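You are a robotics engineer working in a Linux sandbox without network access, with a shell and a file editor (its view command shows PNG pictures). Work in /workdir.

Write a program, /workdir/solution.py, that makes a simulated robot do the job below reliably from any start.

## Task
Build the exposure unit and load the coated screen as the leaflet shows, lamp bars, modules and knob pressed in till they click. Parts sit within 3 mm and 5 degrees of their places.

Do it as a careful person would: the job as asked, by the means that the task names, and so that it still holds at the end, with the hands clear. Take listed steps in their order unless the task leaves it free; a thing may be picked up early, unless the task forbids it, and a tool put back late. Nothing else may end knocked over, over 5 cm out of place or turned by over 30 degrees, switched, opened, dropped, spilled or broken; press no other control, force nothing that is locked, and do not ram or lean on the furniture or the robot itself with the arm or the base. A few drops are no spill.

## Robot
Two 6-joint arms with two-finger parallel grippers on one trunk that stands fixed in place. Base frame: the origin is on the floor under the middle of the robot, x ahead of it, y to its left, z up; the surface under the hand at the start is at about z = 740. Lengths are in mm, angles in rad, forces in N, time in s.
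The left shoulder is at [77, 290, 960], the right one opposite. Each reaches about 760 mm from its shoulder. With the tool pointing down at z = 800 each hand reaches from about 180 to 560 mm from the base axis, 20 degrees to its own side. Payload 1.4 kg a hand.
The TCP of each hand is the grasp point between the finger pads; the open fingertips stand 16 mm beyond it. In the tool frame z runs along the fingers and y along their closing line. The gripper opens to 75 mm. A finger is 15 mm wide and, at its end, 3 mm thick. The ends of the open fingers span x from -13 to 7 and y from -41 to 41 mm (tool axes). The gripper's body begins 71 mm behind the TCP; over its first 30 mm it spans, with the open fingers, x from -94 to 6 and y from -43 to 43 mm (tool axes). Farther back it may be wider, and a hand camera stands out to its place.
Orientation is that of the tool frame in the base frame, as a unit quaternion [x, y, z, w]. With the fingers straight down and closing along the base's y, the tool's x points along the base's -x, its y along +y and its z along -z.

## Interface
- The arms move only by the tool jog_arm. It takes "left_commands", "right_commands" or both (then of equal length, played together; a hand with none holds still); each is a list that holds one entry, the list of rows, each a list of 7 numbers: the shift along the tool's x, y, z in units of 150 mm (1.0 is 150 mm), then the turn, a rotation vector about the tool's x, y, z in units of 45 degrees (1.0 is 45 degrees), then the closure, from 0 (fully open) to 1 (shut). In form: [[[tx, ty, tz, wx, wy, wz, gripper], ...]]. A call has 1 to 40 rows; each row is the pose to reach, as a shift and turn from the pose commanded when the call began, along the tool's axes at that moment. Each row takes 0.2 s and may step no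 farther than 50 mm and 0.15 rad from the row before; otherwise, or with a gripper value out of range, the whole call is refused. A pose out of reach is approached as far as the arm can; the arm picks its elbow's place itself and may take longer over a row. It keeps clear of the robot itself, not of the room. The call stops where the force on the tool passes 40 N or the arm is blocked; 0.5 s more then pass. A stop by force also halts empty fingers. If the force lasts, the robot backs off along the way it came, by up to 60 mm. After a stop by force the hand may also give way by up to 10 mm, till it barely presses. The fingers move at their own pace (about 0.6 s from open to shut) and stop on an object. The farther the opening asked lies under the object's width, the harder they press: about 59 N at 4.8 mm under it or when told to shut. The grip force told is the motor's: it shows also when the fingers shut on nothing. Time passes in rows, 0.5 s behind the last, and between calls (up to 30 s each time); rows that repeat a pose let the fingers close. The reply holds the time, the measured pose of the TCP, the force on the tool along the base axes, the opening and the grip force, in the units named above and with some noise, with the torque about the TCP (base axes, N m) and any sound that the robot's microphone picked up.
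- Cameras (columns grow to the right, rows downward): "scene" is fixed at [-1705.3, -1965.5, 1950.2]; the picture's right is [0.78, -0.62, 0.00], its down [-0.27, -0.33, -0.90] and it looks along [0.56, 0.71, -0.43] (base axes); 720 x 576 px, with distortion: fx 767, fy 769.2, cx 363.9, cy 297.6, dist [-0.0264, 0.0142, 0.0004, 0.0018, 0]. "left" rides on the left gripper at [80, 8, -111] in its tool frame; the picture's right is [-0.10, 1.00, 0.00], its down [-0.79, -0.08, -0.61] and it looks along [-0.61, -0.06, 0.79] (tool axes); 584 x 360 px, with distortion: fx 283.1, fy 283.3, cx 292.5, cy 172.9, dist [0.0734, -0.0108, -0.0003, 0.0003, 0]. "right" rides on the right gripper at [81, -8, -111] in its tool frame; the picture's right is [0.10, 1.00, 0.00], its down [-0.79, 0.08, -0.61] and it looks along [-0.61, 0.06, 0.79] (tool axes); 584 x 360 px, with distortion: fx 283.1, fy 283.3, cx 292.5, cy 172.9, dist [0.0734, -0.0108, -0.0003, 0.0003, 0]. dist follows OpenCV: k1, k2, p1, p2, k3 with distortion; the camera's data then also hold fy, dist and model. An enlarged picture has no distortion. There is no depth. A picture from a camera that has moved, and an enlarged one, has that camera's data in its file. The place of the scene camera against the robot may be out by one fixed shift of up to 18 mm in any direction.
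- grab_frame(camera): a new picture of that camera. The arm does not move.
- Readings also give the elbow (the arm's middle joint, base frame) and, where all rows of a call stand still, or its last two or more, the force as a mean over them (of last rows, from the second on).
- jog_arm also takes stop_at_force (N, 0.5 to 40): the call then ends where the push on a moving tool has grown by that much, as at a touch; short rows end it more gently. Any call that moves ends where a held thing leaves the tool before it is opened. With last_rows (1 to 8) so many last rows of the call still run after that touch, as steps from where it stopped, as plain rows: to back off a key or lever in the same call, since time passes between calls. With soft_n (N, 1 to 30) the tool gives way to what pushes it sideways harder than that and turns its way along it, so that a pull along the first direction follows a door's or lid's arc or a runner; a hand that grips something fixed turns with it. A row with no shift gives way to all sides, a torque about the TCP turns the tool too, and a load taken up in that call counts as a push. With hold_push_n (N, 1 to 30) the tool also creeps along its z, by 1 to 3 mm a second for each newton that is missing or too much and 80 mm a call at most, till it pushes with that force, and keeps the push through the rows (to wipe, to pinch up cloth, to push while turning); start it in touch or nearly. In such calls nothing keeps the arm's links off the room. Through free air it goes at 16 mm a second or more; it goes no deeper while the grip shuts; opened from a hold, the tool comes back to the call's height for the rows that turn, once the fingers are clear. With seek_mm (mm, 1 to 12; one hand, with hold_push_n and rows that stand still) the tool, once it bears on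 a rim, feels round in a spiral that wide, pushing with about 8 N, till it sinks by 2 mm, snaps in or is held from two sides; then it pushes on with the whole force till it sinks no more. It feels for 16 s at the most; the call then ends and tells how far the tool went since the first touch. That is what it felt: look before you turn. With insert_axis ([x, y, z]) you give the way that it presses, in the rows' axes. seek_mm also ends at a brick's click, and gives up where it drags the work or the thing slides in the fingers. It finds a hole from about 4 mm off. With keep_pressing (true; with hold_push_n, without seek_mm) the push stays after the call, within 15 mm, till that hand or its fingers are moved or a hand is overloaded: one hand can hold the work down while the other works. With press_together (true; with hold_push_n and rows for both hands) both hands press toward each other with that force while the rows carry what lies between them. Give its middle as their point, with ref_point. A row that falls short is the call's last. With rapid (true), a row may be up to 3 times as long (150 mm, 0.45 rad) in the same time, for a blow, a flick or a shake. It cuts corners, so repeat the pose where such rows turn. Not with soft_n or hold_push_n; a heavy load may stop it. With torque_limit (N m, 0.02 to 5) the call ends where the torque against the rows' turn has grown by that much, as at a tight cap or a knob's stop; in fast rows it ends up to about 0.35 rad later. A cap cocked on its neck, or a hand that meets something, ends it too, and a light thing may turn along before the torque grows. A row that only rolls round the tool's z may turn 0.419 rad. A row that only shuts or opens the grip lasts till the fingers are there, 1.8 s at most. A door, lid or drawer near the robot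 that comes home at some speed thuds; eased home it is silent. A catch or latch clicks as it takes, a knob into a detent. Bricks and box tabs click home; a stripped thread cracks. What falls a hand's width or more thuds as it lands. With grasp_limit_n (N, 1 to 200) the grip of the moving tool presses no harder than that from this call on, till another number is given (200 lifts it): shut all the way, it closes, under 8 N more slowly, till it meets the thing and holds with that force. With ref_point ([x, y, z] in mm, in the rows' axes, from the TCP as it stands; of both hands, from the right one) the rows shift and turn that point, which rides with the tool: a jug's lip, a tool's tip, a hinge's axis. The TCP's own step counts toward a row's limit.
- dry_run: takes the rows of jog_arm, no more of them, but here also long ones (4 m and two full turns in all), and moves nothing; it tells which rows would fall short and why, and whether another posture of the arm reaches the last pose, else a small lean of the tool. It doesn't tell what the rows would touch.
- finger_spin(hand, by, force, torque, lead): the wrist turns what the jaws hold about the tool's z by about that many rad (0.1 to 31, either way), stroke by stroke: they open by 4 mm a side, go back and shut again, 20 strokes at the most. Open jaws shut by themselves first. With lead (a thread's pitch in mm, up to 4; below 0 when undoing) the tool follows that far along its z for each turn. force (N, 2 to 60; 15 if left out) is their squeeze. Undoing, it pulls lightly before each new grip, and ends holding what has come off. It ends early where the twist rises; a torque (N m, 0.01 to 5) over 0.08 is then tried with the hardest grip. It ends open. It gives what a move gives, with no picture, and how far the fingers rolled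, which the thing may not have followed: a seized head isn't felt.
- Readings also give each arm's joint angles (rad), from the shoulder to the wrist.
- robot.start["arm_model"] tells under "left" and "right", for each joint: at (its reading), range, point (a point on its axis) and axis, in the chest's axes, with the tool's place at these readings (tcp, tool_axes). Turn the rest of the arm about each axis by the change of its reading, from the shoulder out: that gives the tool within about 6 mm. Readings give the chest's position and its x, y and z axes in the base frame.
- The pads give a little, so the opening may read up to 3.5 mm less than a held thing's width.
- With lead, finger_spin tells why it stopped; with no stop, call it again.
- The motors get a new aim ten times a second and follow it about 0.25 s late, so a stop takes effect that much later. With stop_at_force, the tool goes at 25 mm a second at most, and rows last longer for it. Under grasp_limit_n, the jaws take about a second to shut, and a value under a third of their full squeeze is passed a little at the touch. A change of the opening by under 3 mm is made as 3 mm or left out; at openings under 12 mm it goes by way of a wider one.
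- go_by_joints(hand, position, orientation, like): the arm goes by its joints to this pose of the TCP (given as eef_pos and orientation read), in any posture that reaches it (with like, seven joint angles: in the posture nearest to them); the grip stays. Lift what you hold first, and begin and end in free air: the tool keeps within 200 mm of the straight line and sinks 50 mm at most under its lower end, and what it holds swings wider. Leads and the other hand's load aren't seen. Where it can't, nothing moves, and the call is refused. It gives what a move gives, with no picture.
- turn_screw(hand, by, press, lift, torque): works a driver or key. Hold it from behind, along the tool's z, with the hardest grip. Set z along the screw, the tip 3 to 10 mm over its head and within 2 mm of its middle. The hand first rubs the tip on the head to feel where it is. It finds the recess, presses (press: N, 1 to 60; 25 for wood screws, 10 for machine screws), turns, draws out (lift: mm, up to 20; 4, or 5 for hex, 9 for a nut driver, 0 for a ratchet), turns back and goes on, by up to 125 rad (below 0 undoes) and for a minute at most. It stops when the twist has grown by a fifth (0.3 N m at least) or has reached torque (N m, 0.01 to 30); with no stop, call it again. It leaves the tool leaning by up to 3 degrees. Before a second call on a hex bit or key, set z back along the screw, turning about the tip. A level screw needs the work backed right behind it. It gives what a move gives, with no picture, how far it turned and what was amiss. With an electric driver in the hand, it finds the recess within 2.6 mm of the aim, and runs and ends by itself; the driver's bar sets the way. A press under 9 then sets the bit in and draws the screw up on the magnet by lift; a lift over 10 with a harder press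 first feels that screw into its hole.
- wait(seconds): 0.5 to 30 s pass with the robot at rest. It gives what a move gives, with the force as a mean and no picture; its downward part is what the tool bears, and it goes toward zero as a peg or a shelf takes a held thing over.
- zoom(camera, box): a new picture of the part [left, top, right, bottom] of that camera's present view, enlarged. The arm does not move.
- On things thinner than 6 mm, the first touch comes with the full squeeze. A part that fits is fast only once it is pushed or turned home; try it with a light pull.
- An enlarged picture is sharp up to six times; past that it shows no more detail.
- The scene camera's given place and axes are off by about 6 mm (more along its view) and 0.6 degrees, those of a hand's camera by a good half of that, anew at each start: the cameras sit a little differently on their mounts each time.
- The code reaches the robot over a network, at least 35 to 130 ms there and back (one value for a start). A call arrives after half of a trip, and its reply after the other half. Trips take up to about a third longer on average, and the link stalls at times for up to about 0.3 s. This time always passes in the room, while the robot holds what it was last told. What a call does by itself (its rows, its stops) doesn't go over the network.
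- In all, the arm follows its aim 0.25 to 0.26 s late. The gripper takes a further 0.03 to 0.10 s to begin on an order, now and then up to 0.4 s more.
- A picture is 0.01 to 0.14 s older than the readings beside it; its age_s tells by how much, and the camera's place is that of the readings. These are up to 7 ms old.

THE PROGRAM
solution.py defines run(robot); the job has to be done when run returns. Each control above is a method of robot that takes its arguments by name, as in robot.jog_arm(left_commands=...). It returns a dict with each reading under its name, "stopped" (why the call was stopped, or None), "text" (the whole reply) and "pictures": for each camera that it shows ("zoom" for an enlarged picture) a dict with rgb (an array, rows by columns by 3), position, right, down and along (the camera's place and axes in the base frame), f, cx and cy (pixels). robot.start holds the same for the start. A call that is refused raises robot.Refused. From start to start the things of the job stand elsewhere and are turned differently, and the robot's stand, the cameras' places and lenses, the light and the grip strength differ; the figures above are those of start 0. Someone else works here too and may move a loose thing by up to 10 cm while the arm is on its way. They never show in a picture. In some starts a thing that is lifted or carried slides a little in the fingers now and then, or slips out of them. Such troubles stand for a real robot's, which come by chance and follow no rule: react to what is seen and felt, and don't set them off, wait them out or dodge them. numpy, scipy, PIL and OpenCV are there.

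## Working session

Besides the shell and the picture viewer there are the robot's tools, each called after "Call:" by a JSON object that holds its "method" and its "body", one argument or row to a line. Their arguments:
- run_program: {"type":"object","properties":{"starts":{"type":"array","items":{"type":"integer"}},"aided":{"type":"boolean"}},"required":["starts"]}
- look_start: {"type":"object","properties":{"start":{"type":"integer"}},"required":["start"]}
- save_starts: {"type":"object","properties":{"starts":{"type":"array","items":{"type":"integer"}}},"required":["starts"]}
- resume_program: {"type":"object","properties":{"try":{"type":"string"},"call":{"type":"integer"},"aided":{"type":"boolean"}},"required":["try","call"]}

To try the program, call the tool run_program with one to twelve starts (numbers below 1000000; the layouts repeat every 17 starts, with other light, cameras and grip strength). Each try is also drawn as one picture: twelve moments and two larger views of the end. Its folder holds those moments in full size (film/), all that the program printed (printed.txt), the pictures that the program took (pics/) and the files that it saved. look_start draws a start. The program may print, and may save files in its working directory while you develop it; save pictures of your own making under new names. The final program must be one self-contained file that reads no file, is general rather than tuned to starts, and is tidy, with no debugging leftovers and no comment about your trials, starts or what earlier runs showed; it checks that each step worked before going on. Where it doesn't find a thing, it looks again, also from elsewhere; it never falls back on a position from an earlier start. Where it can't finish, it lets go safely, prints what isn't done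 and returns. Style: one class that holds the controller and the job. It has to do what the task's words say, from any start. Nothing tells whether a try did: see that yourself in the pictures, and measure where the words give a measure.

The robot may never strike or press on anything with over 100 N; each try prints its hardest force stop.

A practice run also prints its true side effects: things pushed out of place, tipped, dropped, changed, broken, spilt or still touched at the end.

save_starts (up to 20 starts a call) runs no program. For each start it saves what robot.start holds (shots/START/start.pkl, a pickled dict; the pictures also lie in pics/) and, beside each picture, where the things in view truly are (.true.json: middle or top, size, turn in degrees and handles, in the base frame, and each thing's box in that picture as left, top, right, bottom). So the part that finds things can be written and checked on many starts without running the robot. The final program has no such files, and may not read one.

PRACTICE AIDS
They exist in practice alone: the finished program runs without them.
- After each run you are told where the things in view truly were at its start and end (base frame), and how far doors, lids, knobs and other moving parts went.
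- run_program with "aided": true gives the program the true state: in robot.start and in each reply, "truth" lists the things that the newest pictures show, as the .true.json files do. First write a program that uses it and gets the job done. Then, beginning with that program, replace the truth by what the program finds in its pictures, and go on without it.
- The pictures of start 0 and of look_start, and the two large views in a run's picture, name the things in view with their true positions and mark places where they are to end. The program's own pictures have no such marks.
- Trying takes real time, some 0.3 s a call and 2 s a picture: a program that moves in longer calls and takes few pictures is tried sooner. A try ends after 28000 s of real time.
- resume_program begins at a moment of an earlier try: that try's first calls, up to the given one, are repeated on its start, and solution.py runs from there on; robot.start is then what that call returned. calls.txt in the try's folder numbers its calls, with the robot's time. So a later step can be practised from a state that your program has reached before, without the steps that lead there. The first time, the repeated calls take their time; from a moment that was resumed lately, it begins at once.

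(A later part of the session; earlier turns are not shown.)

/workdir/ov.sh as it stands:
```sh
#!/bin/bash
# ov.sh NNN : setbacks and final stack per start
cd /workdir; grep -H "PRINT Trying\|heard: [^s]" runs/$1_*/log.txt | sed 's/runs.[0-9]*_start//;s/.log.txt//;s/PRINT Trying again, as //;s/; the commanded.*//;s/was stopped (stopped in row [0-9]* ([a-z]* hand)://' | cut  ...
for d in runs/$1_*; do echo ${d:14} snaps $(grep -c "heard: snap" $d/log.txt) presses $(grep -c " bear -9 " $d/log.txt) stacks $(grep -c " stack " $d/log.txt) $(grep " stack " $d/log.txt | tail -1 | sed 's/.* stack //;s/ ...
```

Call:
{"method": "run_program", "body": {
  "starts": [330,331,333,334,337,338,339,340,341,342,343,345],
  "aided": true
}}

```text
start 330: the program ran to its end; ended at 1945 s after 1189 calls; force stops 0; side effects: none; picture: runs/050_start330/film.png
truly, at the start (base frame, mm): exposure unit case middle [512.0, 195.0, 759.0], turned -89.0 degrees; corner post middle [441.0, 435.0, 780.0], turned -135.0 degrees; corner post middle [413.0, 383.0, 771.0], turned -3.0 degrees; corner post middle [315.0, 558.0, 771.0], turned 59.0 degrees; corner post middle [350.0, 387.0, 771.0], turned 136.0 degrees; framed glass pane middle [615.0, 583.0, 755.0], turned 81.0 degrees; coated screen middle [412.0, 574.0, 758.0], turned -91.0 degrees; pressure pad middle [615.0, -58.0, 780.0], turned -74.0 degrees; ring weight middle [691.0, -196.0, 757.0], turned 65.0 degrees; lamp bar middle [535.0, -40.0, 757.0], turned -90.0 degrees; lamp bar middle [491.0, -40.0, 757.0], turned -90.0 degrees; lamp bar middle [447.0, -40.0, 757.0], turned -90.0 degrees; lamp bar middle [354.0, 25.0, 757.0], turned 118.0 degrees; lamp driver middle [543.0, -191.0, 764.0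], turned 28.0 degrees; cooling fan middle [368.0, -81.0, 758.0], turned 44.0 degrees; switch module middle [328.0, -182.0, 760.0], turned 133.0 degrees
truly, at the end (base frame, mm): exposure unit case middle [487.0, 194.0, 759.0], turned -88.0 degrees; corner post middle [559.0, 150.0, 783.0], turned -136.0 degrees; corner post middle [553.0, 323.0, 783.0], turned -99.0 degrees; corner post middle [412.0, 318.0, 783.0], turned 13.0 degrees; corner post middle [417.0, 146.0, 783.0], turned 81.0 degrees; framed glass pane middle [486.0, 235.0, 813.0], turned 92.0 degrees; coated screen middle [485.0, 234.0, 819.0], turned -88.0 degrees; pressure pad middle [485.0, 235.0, 843.0], turned 92.0 degrees; ring weight middle [485.0, 235.0, 845.0], turned -83.0 degrees; lamp bar middle [540.0, 236.0, 760.0], turned 92.0 degrees; lamp bar middle [468.0, 234.0, 760.0], turned -88.0 degrees; lamp bar middle [432.0, 232.0, 760.0], turned -88.0 degrees; lamp bar middle [504.0, 235.0, 760.0], turned -88.0 degrees; lamp driver middle [558.0, 96.0, 781.0], turned -88.0 degrees; cooling fan middle [502.0, 94.0, 775.0], turned -88.0 degrees; switch module middle [427.0, 110.0, 778.0], turned 92.0 degrees
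The unit is built and the screen is loaded.

start 331: the program ran to its end; ended at 1536 s after 947 calls; force stops 0; side effects: none; picture: runs/050_start331/film.png
truly, at the start (base frame, mm): exposure unit case middle [500.0, 50.0, 759.0], turned -90.0 degrees; corner post middle [349.0, 205.0, 771.0], turned 64.0 degrees; corner post middle [386.0, 268.0, 780.0], turned -143.0 degrees; corner post middle [461.0, 211.0, 771.0], turned 88.0 degrees; corner post middle [563.0, 290.0, 780.0], turned 106.0 degrees; framed glass pane middle [606.0, 419.0, 755.0], turned -15.0 degrees; coated screen middle [397.0, 435.0, 758.0], turned 72.0 degrees; pressure pad middle [621.0, -219.0, 780.0], turned -93.0 degrees; ring weight middle [387.0, -366.0, 760.0], turned -171.0 degrees; lamp bar middle [537.0, -215.0, 757.0], turned -93.0 degrees; lamp bar middle [493.0, -213.0, 757.0], turned -93.0 degrees; lamp bar middle [449.0, -211.0, 757.0], turned -93.0 degrees; lamp bar middle [341.0, -194.0, 757.0], turned -89.0 degrees; lamp driver middle [401.0, -240.0, 764.0], turned -103.0 degrees; cooling fan middle [662.0, -371.0, 758.0], turned -147.0 degrees; switch module middle [517.0, -350.0, 760.0], turned -155.0 degrees
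truly, at the end (base frame, mm): exposure unit case middle [472.0, 58.0, 759.0], turned -88.0 degrees; corner post middle [397.0, 181.0, 783.0], turned -97.0 degrees; corner post middle [538.0, 186.0, 783.0], turned 63.0 degrees; corner post middle [403.0, 10.0, 783.0], turned 3.0 degrees; corner post middle [544.0, 14.0, 783.0], turned 68.0 degrees; framed glass pane middle [471.0, 97.0, 813.0], turned -88.0 degrees; coated screen middle [472.0, 98.0, 819.0], turned -88.0 degrees; pressure pad middle [471.0, 98.0, 843.0], turned -88.0 degrees; ring weight middle [471.0, 98.0, 845.0], turned -111.0 degrees; lamp bar middle [489.0, 98.0, 760.0], turned -88.0 degrees; lamp bar middle [525.0, 100.0, 760.0], turned -88.0 degrees; lamp bar middle [417.0, 96.0, 760.0], turned -88.0 degrees; lamp bar middle [453.0, 97.0, 760.0], turned -88.0 degrees; lamp driver middle [543.0, -40.0, 781.0], turned -88.0 degrees; cooling fan middle [487.0, -42.0, 775.0], turned 2.0 degrees; switch module middle [413.0, -26.0, 778.0], turned 2.0 degrees
The unit is built and the screen is loaded.

start 333: the program ran to its end; ended at 1641 s after 969 calls; force stops 0; side effects: none; picture: runs/050_start333/film.png
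truly, at the start (base frame, mm): exposure unit case middle [477.0, 25.0, 759.0], turned 0.0 degrees; corner post middle [573.0, 222.0, 780.0], turned 34.0 degrees; corner post middle [345.0, 280.0, 780.0], turned -109.0 degrees; corner post middle [279.0, 182.0, 748.0], turned -1.0 degrees; corner post middle [264.0, 408.0, 771.0], turned 73.0 degrees; framed glass pane middle [567.0, 406.0, 755.0], turned 149.0 degrees; coated screen middle [355.0, 380.0, 758.0], turned -90.0 degrees; pressure pad middle [576.0, -204.0, 780.0], turned -90.0 degrees; ring weight middle [554.0, -314.0, 760.0], turned 1.0 degrees; lamp bar middle [491.0, -205.0, 757.0], turned -90.0 degrees; lamp bar middle [443.0, -176.0, 757.0], turned -77.0 degrees; lamp bar middle [403.0, -205.0, 757.0], turned -90.0 degrees; lamp bar middle [359.0, -205.0, 757.0], turned -90.0 degrees; lamp driver middle [289.0, -352.0, 764.0], turned -104.0 degrees; cooling fan middle [577.0, -382.0, 758.0], turned 52.0 degrees; switch module middle [616.0, -291.0, 760.0], turned -74.0 degrees
truly, at the end (base frame, mm): exposure unit case middle [454.0, 23.0, 759.0], turned 0.0 degrees; corner post middle [500.0, -48.0, 783.0], turned 143.0 degrees; corner post middle [328.0, -49.0, 783.0], turned -123.0 degrees; corner post middle [499.0, 94.0, 783.0], turned -176.0 degrees; corner post middle [327.0, 93.0, 783.0], turned 122.0 degrees; framed glass pane middle [415.0, 22.0, 813.0], turned -179.0 degrees; coated screen middle [414.0, 22.0, 819.0], turned -179.0 degrees; pressure pad middle [413.0, 22.0, 843.0], turned 1.0 degrees; ring weight middle [414.0, 23.0, 845.0], turned -110.0 degrees; lamp bar middle [414.0, 4.0, 760.0], turned 1.0 degrees; lamp bar middle [414.0, -32.0, 760.0], turned 1.0 degrees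; lamp bar middle [413.0, 76.0, 760.0], turned -179.0 degrees; lamp bar middle [414.0, 40.0, 760.0], turned 1.0 degrees; lamp driver middle [553.0, 91.0, 781.0], turned 1.0 degrees; cooling fan middle [554.0, 35.0, 775.0], turned 1.0 degrees; switch module middle [536.0, -39.0, 778.0], turned 92.0 degrees
The unit is built and the screen is loaded.

start 334: the program ran to its end; ended at 2102 s after 1275 calls; force stops 0; side effects: none; picture: runs/050_start334/film.png
truly, at the start (base frame, mm): exposure unit case middle [567.0, 105.0, 759.0], turned -88.0 degrees; corner post middle [453.0, 320.0, 780.0], turned -74.0 degrees; corner post middle [393.0, 269.0, 771.0], turned -54.0 degrees; corner post middle [334.0, 417.0, 780.0], turned 66.0 degrees; corner post middle [338.0, 372.0, 780.0], turned 92.0 degrees; framed glass pane middle [602.0, 517.0, 755.0], turned 44.0 degrees; coated screen middle [378.0, 533.0, 758.0], turned 97.0 degrees; pressure pad middle [605.0, -144.0, 780.0], turned -87.0 degrees; ring weight middle [575.0, -330.0, 759.0], turned 76.0 degrees; lamp bar middle [520.0, -149.0, 757.0], turned -87.0 degrees; lamp bar middle [340.0, -58.0, 754.0], turned -90.0 degrees; lamp bar middle [432.0, -154.0, 757.0], turned -87.0 degrees; lamp bar middle [388.0, -157.0, 757.0], turned -87.0 degrees; lamp driver middle [328.0, -321.0, 764.0], turned -167.0 degrees; cooling fan middle [497.0, -282.0, 758.0], turned 3.0 degrees; switch module middle [468.0, -330.0, 760.0], turned 58.0 degrees
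truly, at the end (base frame, mm): exposure unit case middle [542.0, 106.0, 759.0], turned -87.0 degrees; corner post middle [463.0, 227.0, 783.0], turned -10.0 degrees; corner post middle [615.0, 64.0, 783.0], turned 31.0 degrees; corner post middle [473.0, 56.0, 783.0], turned -32.0 degrees; corner post middle [605.0, 236.0, 783.0], turned 67.0 degrees; framed glass pane middle [540.0, 146.0, 813.0], turned -87.0 degrees; coated screen middle [541.0, 146.0, 819.0], turned -87.0 degrees; pressure pad middle [540.0, 145.0, 843.0], turned -86.0 degrees; ring weight middle [539.0, 146.0, 845.0], turned -89.0 degrees; lamp bar middle [558.0, 147.0, 760.0], turned -87.0 degrees; lamp bar middle [486.0, 143.0, 760.0], turned -86.0 degrees; lamp bar middle [594.0, 149.0, 760.0], turned -87.0 degrees; lamp bar middle [522.0, 145.0, 760.0], turned -86.0 degrees; lamp driver middle [616.0, 10.0, 781.0], turned -86.0 degrees; cooling fan middle [560.0, 7.0, 775.0], turned -176.0 degrees; switch module middle [485.0, 20.0, 778.0], turned 94.0 degrees
The unit is built and the screen is loaded.

start 337: the program ran to its end; ended at 1792 s after 1031 calls; force stops 0; side effects: none; picture: runs/050_start337/film.png
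truly, at the start (base frame, mm): exposure unit case middle [500.0, 0.0, 759.0], turned -90.0 degrees; corner post middle [588.0, 147.0, 770.0], turned -169.0 degrees; corner post middle [690.0, 251.0, 771.0], turned 101.0 degrees; corner post middle [356.0, 274.0, 780.0], turned -17.0 degrees; corner post middle [475.0, 147.0, 771.0], turned 147.0 degrees; framed glass pane middle [635.0, 374.0, 755.0], turned 10.0 degrees; coated screen middle [397.0, 406.0, 758.0], turned 6.0 degrees; pressure pad middle [620.0, -240.0, 780.0], turned -90.0 degrees; ring weight middle [620.0, -370.0, 760.0], turned -90.0 degrees; lamp bar middle [359.0, -225.0, 757.0], turned -85.0 degrees; lamp bar middle [490.0, -203.0, 757.0], turned -148.0 degrees; lamp bar middle [521.0, -418.0, 757.0], turned -177.0 degrees; lamp bar middle [403.0, -240.0, 757.0], turned -90.0 degrees; lamp driver middle [537.0, -354.0, 764.0], turned 133.0 degrees; cooling fan middle [689.0, -377.0, 755.0], turned -115.0 degrees; switch module middle [422.0, -351.0, 760.0], turned 145.0 degrees
truly, at the end (base frame, mm): exposure unit case middle [473.0, 7.0, 759.0], turned -90.0 degrees; corner post middle [544.0, -40.0, 783.0], turned 126.0 degrees; corner post middle [402.0, -39.0, 783.0], turned 13.0 degrees; corner post middle [544.0, 133.0, 783.0], turned 165.0 degrees; corner post middle [402.0, 133.0, 783.0], turned -115.0 degrees; framed glass pane middle [474.0, 46.0, 813.0], turned -90.0 degrees; coated screen middle [474.0, 48.0, 819.0], turned -90.0 degrees; pressure pad middle [473.0, 46.0, 843.0], turned -90.0 degrees; ring weight middle [473.0, 47.0, 845.0], turned -45.0 degrees; lamp bar middle [455.0, 47.0, 760.0], turned -90.0 degrees; lamp bar middle [491.0, 47.0, 760.0], turned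 -90.0 degrees; lamp bar middle [419.0, 47.0, 760.0], turned 90.0 degrees; lamp driver middle [541.0, -93.0, 781.0], turned 90.0 degrees; cooling fan middle [485.0, -93.0, 775.0], turned 180.0 degrees; switch module middle [411.0, -75.0, 778.0], turned -180.0 degrees; red peg middle [370.0, -500.0, 748.0], turned -20.0 degrees
The unit is built and the screen is loaded.

start 338: the program ran to its end; ended at 1573 s after 896 calls; force stops 0; side effects: none; picture: runs/050_start338/film.png
truly, at the start (base frame, mm): exposure unit case middle [488.0, 47.0, 759.0], turned 90.0 degrees; corner post middle [319.0, 213.0, 771.0], turned 151.0 degrees; corner post middle [525.0, 238.0, 780.0], turned -114.0 degrees; corner post middle [491.0, 288.0, 780.0], turned -56.0 degrees; corner post middle [425.0, 294.0, 780.0], turned -31.0 degrees; framed glass pane middle [582.0, 428.0, 755.0], turned 132.0 degrees; coated screen middle [353.0, 408.0, 758.0], turned -94.0 degrees; pressure pad middle [567.0, -191.0, 780.0], turned -87.0 degrees; ring weight middle [637.0, -306.0, 758.0], turned -31.0 degrees; lamp bar middle [482.0, -195.0, 757.0], turned -87.0 degrees; lamp bar middle [420.0, -220.0, 757.0], turned 54.0 degrees; lamp bar middle [301.0, -139.0, 757.0], turned 110.0 degrees; lamp bar middle [350.0, -201.0, 757.0], turned -87.0 degrees; lamp driver middle [508.0, -297.0, 764.0], turned 22.0 degrees; cooling fan middle [388.0, -308.0, 758.0], turned -168.0 degrees; switch module middle [293.0, -321.0, 760.0], turned -96.0 degrees
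truly, at the end (base frame, mm): exposure unit case middle [462.0, 44.0, 759.0], turned 93.0 degrees; corner post middle [539.0, -79.0, 783.0], turned -101.0 degrees; corner post middle [397.0, -85.0, 783.0], turned -32.0 degrees; corner post middle [389.0, 87.0, 783.0], turned -25.0 degrees; corner post middle [531.0, 94.0, 783.0], turned -102.0 degrees; framed glass pane middle [465.0, 4.0, 813.0], turned 93.0 degrees; coated screen middle [465.0, 4.0, 819.0], turned 94.0 degrees; pressure pad middle [464.0, 4.0, 843.0], turned 94.0 degrees; ring weight middle [464.0, 5.0, 845.0], turned 91.0 degrees; lamp bar middle [446.0, 3.0, 760.0], turned 93.0 degrees; lamp bar middle [518.0, 7.0, 760.0], turned 93.0 degrees; lamp bar middle [482.0, 5.0, 760.0], turned -87.0 degrees; lamp bar middle [410.0, 1.0, 760.0], turned 93.0 degrees; lamp driver middle [390.0, 140.0, 781.0], turned 93.0 degrees; cooling fan middle [445.0, 143.0, 775.0], turned 93.0 degrees; timer knob middle [518.0, 169.0, 776.0], turned -164.0 degrees
The unit is built and the screen is loaded.

start 339: the program ran to its end; ended at 1549 s after 928 calls; force stops 0; side effects: none; picture: runs/050_start339/film.png
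truly, at the start (base frame, mm): exposure unit case middle [542.0, 5.0, 759.0], turned -86.0 degrees; corner post middle [500.0, 268.0, 780.0], turned 70.0 degrees; corner post middle [419.0, 209.0, 780.0], turned -71.0 degrees; corner post middle [488.0, 229.0, 780.0], turned -56.0 degrees; corner post middle [542.0, 285.0, 780.0], turned 87.0 degrees; framed glass pane middle [615.0, 401.0, 755.0], turned -11.0 degrees; coated screen middle [398.0, 394.0, 758.0], turned 166.0 degrees; pressure pad middle [605.0, -235.0, 780.0], turned -89.0 degrees; ring weight middle [449.0, -384.0, 760.0], turned -53.0 degrees; lamp bar middle [520.0, -237.0, 757.0], turned -89.0 degrees; lamp bar middle [476.0, -238.0, 757.0], turned -89.0 degrees; lamp bar middle [432.0, -238.0, 757.0], turned -89.0 degrees; lamp bar middle [333.0, -210.0, 757.0], turned -130.0 degrees; lamp driver middle [561.0, -345.0, 764.0], turned 44.0 degrees; cooling fan middle [684.0, -422.0, 753.0], turned -49.0 degrees; switch module middle [579.0, -439.0, 752.0], turned 169.0 degrees
truly, at the end (base frame, mm): exposure unit case middle [512.0, 14.0, 759.0], turned -85.0 degrees; corner post middle [586.0, -26.0, 783.0], turned 61.0 degrees; corner post middle [430.0, 133.0, 783.0], turned -155.0 degrees; corner post middle [445.0, -38.0, 783.0], turned 23.0 degrees; framed glass pane middle [509.0, 54.0, 813.0], turned -85.0 degrees; coated screen middle [507.0, 54.0, 819.0], turned 95.0 degrees; pressure pad middle [508.0, 54.0, 843.0], turned -84.0 degrees; ring weight middle [509.0, 55.0, 845.0], turned 44.0 degrees; lamp bar middle [562.0, 59.0, 760.0], turned -85.0 degrees; lamp bar middle [490.0, 52.0, 760.0], turned 95.0 degrees; lamp bar middle [454.0, 49.0, 760.0], turned -85.0 degrees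; lamp bar middle [526.0, 55.0, 760.0], turned -85.0 degrees; lamp driver middle [588.0, -80.0, 781.0], turned 95.0 degrees; cooling fan middle [532.0, -85.0, 775.0], turned 5.0 degrees; switch module middle [457.0, -73.0, 778.0], turned -175.0 degrees; timer knob middle [460.0, -113.0, 776.0], turned -14.0 degrees
The unit is built and the screen is loaded.

start 340: the program ran to its end; ended at 1694 s after 1019 calls; force stops 0; side effects: none; picture: runs/050_start340/film.png
truly, at the start (base frame, mm): exposure unit case middle [464.0, 43.0, 759.0], turned -92.0 degrees; corner post middle [509.0, 194.0, 767.0], turned 175.0 degrees; corner post middle [381.0, 253.0, 780.0], turned -90.0 degrees; corner post middle [298.0, 181.0, 748.0], turned -171.0 degrees; corner post middle [290.0, 234.0, 780.0], turned -90.0 degrees; framed glass pane middle [592.0, 409.0, 755.0], turned -39.0 degrees; coated screen middle [349.0, 394.0, 758.0], turned -135.0 degrees; pressure pad middle [570.0, -190.0, 780.0], turned -90.0 degrees; ring weight middle [418.0, -314.0, 760.0], turned -16.0 degrees; lamp bar middle [485.0, -190.0, 757.0], turned -90.0 degrees; lamp bar middle [441.0, -190.0, 757.0], turned -90.0 degrees; lamp bar middle [397.0, -190.0, 757.0], turned -90.0 degrees; lamp bar middle [302.0, -247.0, 757.0], turned 179.0 degrees; lamp driver middle [637.0, -384.0, 758.0], turned -149.0 degrees; cooling fan middle [266.0, -359.0, 756.0], turned -161.0 degrees; switch module middle [520.0, -347.0, 760.0], turned -56.0 degrees
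truly, at the end (base frame, mm): exposure unit case middle [436.0, 48.0, 759.0], turned -91.0 degrees; corner post middle [365.0, 4.0, 783.0], turned 16.0 degrees; corner post middle [509.0, 174.0, 783.0], turned -124.0 degrees; corner post middle [507.0, 1.0, 783.0], turned -128.0 degrees; corner post middle [367.0, 175.0, 783.0], turned 125.0 degrees; framed glass pane middle [437.0, 89.0, 813.0], turned -90.0 degrees; coated screen middle [437.0, 89.0, 819.0], turned 90.0 degrees; pressure pad middle [437.0, 89.0, 843.0], turned -90.0 degrees; ring weight middle [437.0, 88.0, 845.0], turned 46.0 degrees; lamp bar middle [419.0, 89.0, 760.0], turned -91.0 degrees; lamp bar middle [491.0, 88.0, 760.0], turned -91.0 degrees; lamp bar middle [455.0, 88.0, 760.0], turned -91.0 degrees; lamp bar middle [383.0, 89.0, 760.0], turned -91.0 degrees; lamp driver middle [503.0, -53.0, 781.0], turned 89.0 degrees; cooling fan middle [447.0, -52.0, 775.0], turned -91.0 degrees; switch module middle [373.0, -33.0, 778.0], turned -1.0 degrees
The unit is built and the screen is loaded.

start 341: the program ran to its end; ended at 1743 s after 1055 calls; force stops 0; side effects: none; picture: runs/050_start341/film.png
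truly, at the start (base frame, mm): exposure unit case middle [533.0, 40.0, 759.0], turned -92.0 degrees; corner post middle [368.0, 211.0, 771.0], turned -28.0 degrees; corner post middle [290.0, 237.0, 780.0], turned -17.0 degrees; corner post middle [482.0, 241.0, 780.0], turned 17.0 degrees; corner post middle [415.0, 195.0, 748.0], turned 6.0 degrees; framed glass pane middle [552.0, 382.0, 755.0], turned 7.0 degrees; coated screen middle [363.0, 396.0, 758.0], turned -84.0 degrees; pressure pad middle [570.0, -190.0, 780.0], turned -90.0 degrees; ring weight middle [624.0, -380.0, 757.0], turned -143.0 degrees; lamp bar middle [485.0, -190.0, 757.0], turned -90.0 degrees; lamp bar middle [319.0, -135.0, 757.0], turned -32.0 degrees; lamp bar middle [369.0, -311.0, 757.0], turned 180.0 degrees; lamp bar middle [422.0, -398.0, 747.0], turned -10.0 degrees; lamp driver middle [498.0, -306.0, 764.0], turned 47.0 degrees; cooling fan middle [343.0, -261.0, 758.0], turned -174.0 degrees; switch module middle [445.0, -191.0, 760.0], turned -173.0 degrees
truly, at the end (base frame, mm): exposure unit case middle [508.0, 40.0, 759.0], turned -91.0 degrees; corner post middle [581.0, 165.0, 783.0], turned -125.0 degrees; corner post middle [439.0, 167.0, 783.0], turned -147.0 degrees; corner post middle [436.0, -4.0, 783.0], turned -43.0 degrees; corner post middle [578.0, -7.0, 783.0], turned -102.0 degrees; framed glass pane middle [509.0, 80.0, 813.0], turned -91.0 degrees; coated screen middle [509.0, 81.0, 819.0], turned 89.0 degrees; pressure pad middle [508.0, 80.0, 843.0], turned 89.0 degrees; ring weight middle [508.0, 80.0, 845.0], turned -95.0 degrees; lamp bar middle [491.0, 80.0, 760.0], turned -91.0 degrees; lamp bar middle [455.0, 81.0, 760.0], turned 89.0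 degrees; lamp bar middle [527.0, 80.0, 760.0], turned -91.0 degrees; lamp driver middle [574.0, -61.0, 781.0], turned 89.0 degrees; cooling fan middle [518.0, -60.0, 775.0], turned 179.0 degrees; switch module middle [444.0, -41.0, 778.0], turned -91.0 degrees; timer knob middle [444.0, -81.0, 776.0], turned 58.0 degrees
The unit is built and the screen is loaded.

start 342: the program ran to its end; ended at 1718 s after 1056 calls; force stops 0; side effects: none; picture: runs/050_start342/film.png
truly, at the start (base frame, mm): exposure unit case middle [490.0, 104.0, 759.0], turned -89.0 degrees; corner post middle [311.0, 461.0, 771.0], turned 98.0 degrees; corner post middle [453.0, 388.0, 780.0], turned -59.0 degrees; corner post middle [343.0, 234.0, 748.0], turned 0.0 degrees; corner post middle [499.0, 310.0, 780.0], turned -92.0 degrees; framed glass pane middle [626.0, 487.0, 755.0], turned 155.0 degrees; coated screen middle [419.0, 506.0, 758.0], turned 90.0 degrees; pressure pad middle [610.0, -150.0, 780.0], turned -84.0 degrees; ring weight middle [687.0, -323.0, 758.0], turned -16.0 degrees; lamp bar middle [526.0, -159.0, 757.0], turned -84.0 degrees; lamp bar middle [482.0, -163.0, 757.0], turned -84.0 degrees; lamp bar middle [335.0, -79.0, 754.0], turned -60.0 degrees; lamp bar middle [356.0, -218.0, 757.0], turned -8.0 degrees; lamp driver middle [554.0, -324.0, 764.0], turned -25.0 degrees; cooling fan middle [474.0, -294.0, 758.0], turned -84.0 degrees; switch module middle [376.0, -327.0, 760.0], turned -176.0 degrees
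truly, at the end (base frame, mm): exposure unit case middle [470.0, 102.0, 759.0], turned -89.0 degrees; corner post middle [397.0, 227.0, 783.0], turned -8.0 degrees; corner post middle [399.0, 55.0, 783.0], turned -29.0 degrees; corner post middle [541.0, 57.0, 783.0], turned 70.0 degrees; corner post middle [539.0, 229.0, 783.0], turned -56.0 degrees; framed glass pane middle [470.0, 142.0, 813.0], turned 91.0 degrees; coated screen middle [468.0, 142.0, 819.0], turned -89.0 degrees; pressure pad middle [469.0, 141.0, 843.0], turned 91.0 degrees; ring weight middle [470.0, 142.0, 845.0], turned 166.0 degrees; lamp bar middle [415.0, 141.0, 760.0], turned -89.0 degrees; lamp bar middle [451.0, 142.0, 760.0], turned -89.0 degrees; lamp bar middle [523.0, 142.0, 760.0], turned 90.0 degrees; lamp bar middle [487.0, 142.0, 760.0], turned -90.0 degrees; lamp driver middle [539.0, 2.0, 781.0], turned 91.0 degrees; cooling fan middle [483.0, 2.0, 775.0], turned 1.0 degrees; switch module middle [408.0, 19.0, 778.0], turned -89.0 degrees
The unit is built and the screen is loaded.

start 343: the program ran to its end; ended at 1369 s after 784 calls; force stops 0; side effects: none; picture: runs/050_start343/film.png
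truly, at the start (base frame, mm): exposure unit case middle [482.0, 48.0, 759.0], turned -94.0 degrees; corner post middle [387.0, 280.0, 780.0], turned 60.0 degrees; corner post middle [436.0, 266.0, 780.0], turned -89.0 degrees; corner post middle [314.0, 384.0, 771.0], turned -28.0 degrees; corner post middle [316.0, 233.0, 771.0], turned 72.0 degrees; framed glass pane middle [587.0, 412.0, 755.0], turned -79.0 degrees; coated screen middle [408.0, 393.0, 758.0], turned -89.0 degrees; pressure pad middle [623.0, -194.0, 780.0], turned -89.0 degrees; ring weight middle [658.0, -320.0, 760.0], turned -12.0 degrees; lamp bar middle [538.0, -196.0, 757.0], turned -89.0 degrees; lamp bar middle [338.0, -146.0, 757.0], turned 103.0 degrees; lamp bar middle [450.0, -198.0, 757.0], turned -89.0 degrees; lamp bar middle [406.0, -198.0, 757.0], turned -89.0 degrees; lamp driver middle [337.0, -379.0, 764.0], turned -176.0 degrees; cooling fan middle [481.0, -293.0, 758.0], turned -179.0 degrees; switch module middle [554.0, -330.0, 760.0], turned -94.0 degrees
truly, at the end (base frame, mm): exposure unit case middle [450.0, 52.0, 759.0], turned -93.0 degrees; corner post middle [376.0, 10.0, 783.0], turned 15.0 degrees; corner post middle [518.0, 2.0, 783.0], turned 82.0 degrees; corner post middle [385.0, 181.0, 783.0], turned -157.0 degrees; corner post middle [526.0, 174.0, 783.0], turned -120.0 degrees; framed glass pane middle [452.0, 91.0, 813.0], turned -93.0 degrees; coated screen middle [452.0, 91.0, 819.0], turned -93.0 degrees; pressure pad middle [452.0, 92.0, 843.0], turned 87.0 degrees; ring weight middle [452.0, 93.0, 845.0], turned 42.0 degrees; lamp bar middle [434.0, 93.0, 760.0], turned -93.0 degrees; lamp bar middle [470.0, 91.0, 760.0], turned 87.0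 degrees; lamp bar middle [506.0, 89.0, 760.0], turned -92.0 degrees; lamp bar middle [398.0, 94.0, 760.0], turned -93.0 degrees; lamp driver middle [513.0, -51.0, 781.0], turned -93.0 degrees; cooling fan middle [457.0, -49.0, 775.0], turned 178.0 degrees; switch module middle [384.0, -27.0, 778.0], turned -2.0 degrees
The unit is built and the screen is loaded.

start 345: the program ran to its end; ended at 2030 s after 1202 calls; force stops 0; side effects: none; picture: runs/050_start345/film.png
truly, at the start (base frame, mm): exposure unit case middle [530.0, 210.0, 759.0], turned -89.0 degrees; corner post middle [546.0, 413.0, 780.0], turned -19.0 degrees; corner post middle [670.0, 360.0, 771.0], turned 53.0 degrees; corner post middle [385.0, 362.0, 771.0], turned -106.0 degrees; corner post middle [454.0, 469.0, 780.0], turned 171.0 degrees; framed glass pane middle [650.0, 562.0, 755.0], turned -172.0 degrees; coated screen middle [377.0, 588.0, 758.0], turned -109.0 degrees; pressure pad middle [617.0, -39.0, 780.0], turned -92.0 degrees; ring weight middle [644.0, -224.0, 759.0], turned 135.0 degrees; lamp bar middle [297.0, -177.0, 747.0], turned -88.0 degrees; lamp bar middle [513.0, -14.0, 757.0], turned 62.0 degrees; lamp bar middle [444.0, -31.0, 757.0], turned -92.0 degrees; lamp bar middle [340.0, -10.0, 757.0], turned -144.0 degrees; lamp driver middle [674.0, -151.0, 763.0], turned 8.0 degrees; cooling fan middle [407.0, -218.0, 756.0], turned -78.0 degrees; switch module middle [560.0, -160.0, 760.0], turned -21.0 degrees
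truly, at the end (base frame, mm): exposure unit case middle [509.0, 208.0, 759.0], turned -89.0 degrees; corner post middle [437.0, 333.0, 783.0], turned -21.0 degrees; corner post middle [580.0, 163.0, 783.0], turned -133.0 degrees; corner post middle [438.0, 161.0, 783.0], turned -101.0 degrees; corner post middle [578.0, 335.0, 783.0], turned -58.0 degrees; framed glass pane middle [508.0, 249.0, 813.0], turned -90.0 degrees; coated screen middle [508.0, 249.0, 819.0], turned -90.0 degrees; pressure pad middle [510.0, 248.0, 843.0], turned 90.0 degrees; ring weight middle [509.0, 249.0, 845.0], turned 151.0 degrees; lamp bar middle [527.0, 248.0, 760.0], turned 90.0 degrees; lamp bar middle [491.0, 248.0, 760.0], turned -89.0 degrees; lamp bar middle [455.0, 247.0, 760.0], turned -89.0 degrees; lamp driver middle [578.0, 109.0, 781.0], turned -90.0 degrees; cooling fan middle [522.0, 108.0, 775.0], turned -90.0 degrees; switch module middle [448.0, 125.0, 778.0], turned 91.0 degrees; timer knob middle [448.0, 85.0, 776.0], turned -119.0 degrees
The unit is built and the screen is loaded.
```

```bash
cd /workdir; ./ov.sh 050 | cut -c1-130
```

```text
330:876 the left arm  the arm was blocked
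333:702 the left arm  the arm was blocked
333:717 the left arm  the arm was blocked
333:732 the left arm  the arm was blocked
333:770 the left arm  the held thing left the tool
333:838 the left arm  the held thing left the tool
334:500 the bar is no longer where it was.
334:964 the post does not go in.
337:516 the switch is no longer where it was.
338:383 >> ['heard: pop']
339:192 the bar is no longer where it was.
339:825 the right arm  the held thing left the tool
341:239 the left arm was stopped (out of reach).
342:790 the left arm  the held thing left the tool
345:305 the bar is no longer where it was.
345:515 the right arm  the held thing left the tool
345:566 the left arm  the held thing left the tool
330 snaps 8 presses 15 stacks 5 [-0.1 -0.3] [-0 -0.6] [-0.5 0.4] [-1 -0.6] [-0.6 -0.1 0] [-1 -0.6] 0.99
331 snaps 8 presses 11 stacks 3 [0 0.8] [0 1.4] [0.6 -0.5] [-0 0.4] [-0.3 0.1 0] [-0 0.4] 1.00
333 snaps 8 presses 8 stacks 3 [1.2 -0.2] [0 -1.] [-0.3 0.3] [-1 -1.] [0.3 0.6 0] [0 0.] 0.99
334 snaps 8 presses 9 stacks 4 [-0 1.2] [0 1.1] [0.8 -0.4] [0.9 0] [-0 -0.2 0] [-0.1 -0.9] 0.99
337 snaps 8 presses 9 stacks 4 [-1 0.5] [-1 1.] [0.6 -0.1] [1 0.] [-0.5 0.2 0] [0 0.] 0.99
338 snaps 9 presses 8 stacks 3 [0.5 -0.4] [-0.1 -0.9] [0.4 0.5] [-0 0.1] [0.7 0.2 0] [0.9 0] 1.00
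339 snaps 8 presses 9 stacks 3 [0.4 -1.1] [-0.3 -1.5] [-0.3 -0.2] [-0.2 -0.5] [-0.8 0.9 0] [-1.1 0.6] 0.99
340 snaps 8 presses 9 stacks 3 [0 0.3] [-1 0.3] [0.1 0.2] [-1 0.3] [0.3 0.3 0] [-0 0.3] 1.00
341 snaps 8 presses 8 stacks 4 [-0.7 0.1] [-1 0.3] [0.3 -0.3] [0 -0.7] [0.1 -0.3 0] [0 -0.7] 1.00
342 snaps 8 presses 10 stacks 3 [-0.3 -0.5] [-0 -1.3] [0.6 0.1] [1 -0.3] [-0.1 0.8 0] [0 0.7] 1.00
343 snaps 8 presses 8 stacks 3 [1.5 -0.2] [0.9 -0] [-0.1 -0.2] [-0 -0.1] [-1.3 -0.2 0] [-1 -0.1] 1.00
345 snaps 8 presses 10 stacks 4 [-0.5 -0.9] [-1 -0.3] [0.3 1.4] [0 1.7] [-0.5 0.8 0] [-1 0.7] 0.99
```

```bash
cd /workdir && ls && wc -l src/*.py && cat mk.sh && diff -rq src old/v050
```

```text
both.sh
dev.py
ed.py
kev.py
kev2.py
kev3.py
kset.pkl
kset.py
lf.py
lf2.py
lf3.py
lg.sh
lib.py
m.png
m2.png
meas.py
mk.sh
mont.py
old
ov.sh
pics
raw.py
runs
sh2.sh
shots
show.py
sm.py
solution.py
src
st.py
start0
stats.py
t1.py
t10.py
t11.py
t12.py
t13.py
t130.py
t14.py
t15.py
t16.py
t17.py
t18.py
t19.py
t2.py
t20.py
t21.py
t3.py
t4.py
t4b.py
t5.py
t6.py
t7.py
t8.py
t9.py
tab.py
tip.py
tk.py
tk2.py
tmp
tp.py
x1.py
x2.py
x3.py
x4.py
   209 src/a_geom.py
   285 src/b_shapes.py
   283 src/c_vision.py
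   163 src/d_core.py
   155 src/e_find.py
   213 src/f_move.py
   214 src/g_plan.py
   493 src/h_handle.py
  2015 total
#!/bin/bash
# mk.sh [run_dir call 'job expr']
cd /workdir; cat src/*.py dev.py > solution.py
[ -n "$1" ] && printf "RESUME=('%s',%s)\nJOB=lambda B:(%s)\n" "$1" "$2" "$3" >> solution.py
python3 - <<'P'
import ast,builtins
t=ast.parse(open('/workdir/solution.py').read())
d={n.id for n in ast.walk(t) if isinstance(n,ast.Name) and not isinstance(n.ctx,ast.Load)}|{n.name for n in ast.walk(t) if isinstance(n,(ast.FunctionDef,ast.ClassDef,ast.ExceptHandler))}|{n.arg for n in ast.walk(t) if isinstance(n,ast.arg)}|{(n.asname or n.name).split('.')[0] for n in ast.walk(t) if isinstance(n,ast.alias)}|set(dir(builtins))|{'RESUME'}
u={n.id for n in ast.walk(t) if isinstance(n,ast.Name)}-d
a={n.attr for n in ast.walk(t) if isinstance(n,ast.Attribute) and getattr(n.value,'id',0)=='self'}-d-{n.attr for n in ast.walk(t) if isinstance(n,ast.Attribute) and isinstance(n.ctx,ast.Store)}
if u|a:print('UNDEFINED',u|a)
P
```

```bash
cd /workdir && cat lg.sh; ls runs | tail -15; ./lg.sh 050_start333 690 740 170 | head -90
```

```text
#!/bin/bash
# lg.sh RUN first last [width]
awk -v a=$2 -v b=$3 '$1>=a&&$1<=b' /workdir/runs/$1/log.txt | grep -v " state\| insert$\|PRINT\|lined" | sed 's/true //' | cut -c1-${4:-105}
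047_start328
048_start321
049_start321
050_start330
050_start331
050_start333
050_start334
050_start337
050_start338
050_start339
050_start340
050_start341
050_start342
050_start343
050_start345
692 refit post 0.89 n160 [-0.2 0.4 -0.6 -0.2 -0.8 -6.5]
692 check post [0.2 0.2 0] [0 0.] 0.89
692 move_case [396.9 28.8 740] y0.2 T0.0 -> [450 28.6 740] y0.2 T0.0
694 case [398.5 27.5 740] y0.2 T0.0 [397 24 759] y0 T0
697 correct [-1.3 0.3 -5.5 0.4 0.2 -0.2]
700 shut w 2.9 want 16.0 at [259.5 27.2 771.9] truth [272 96 783] y121 T0
702 >> ['stopped in row 2 (left hand): the arm was blocked; the commanded pose is now the measured one']
703 bear 0 [260.68 26.45 772.07] F [-2 2 1]
708 case [398.5 26.7 740] y0.3 T0.0 [397 24 759] y0 T0
710 case [398.4 26.8 740] y0.4 T0.0 [397 24 759] y0 T0
713 correct [-0.2 2.7 -4.9 0.3 0.1 -0.2]
716 shut w 2.9 want 16.0 at [259.1 29.3 771.1] truth [272 95 783] y121 T0
717 >> ['stopped in row 6 (left hand): the arm was blocked; the commanded pose is now the measured one']
718 bear 0 [260.54 28.89 771.36] F [-2 2 1]
723 case [398.7 27.3 740] y0.6 T0.0 [397 23 759] y0 T0
725 case [398.7 27.2 740] y0.5 T0.0 [397 23 759] y0 T0
728 correct [-0.9 0.8 -5.2 0.4 0.2 -0.2]
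731 shut w 2.9 want 16.0 at [259.5 27.8 771.3] truth [271 94 783] y121 T0
732 >> ['stopped in row 7 (left hand): the arm was blocked; the commanded pose is now the measured one']
733 bear 0 [259.82 26.85 771.31] F [-2 1 0]
738 case [398.2 27.1 740] y0.8 T0.0 [397 23 759] y0 T0
740 case [398.2 26.9 740] y0.8 T0.0 [397 23 759] y0 T0
```

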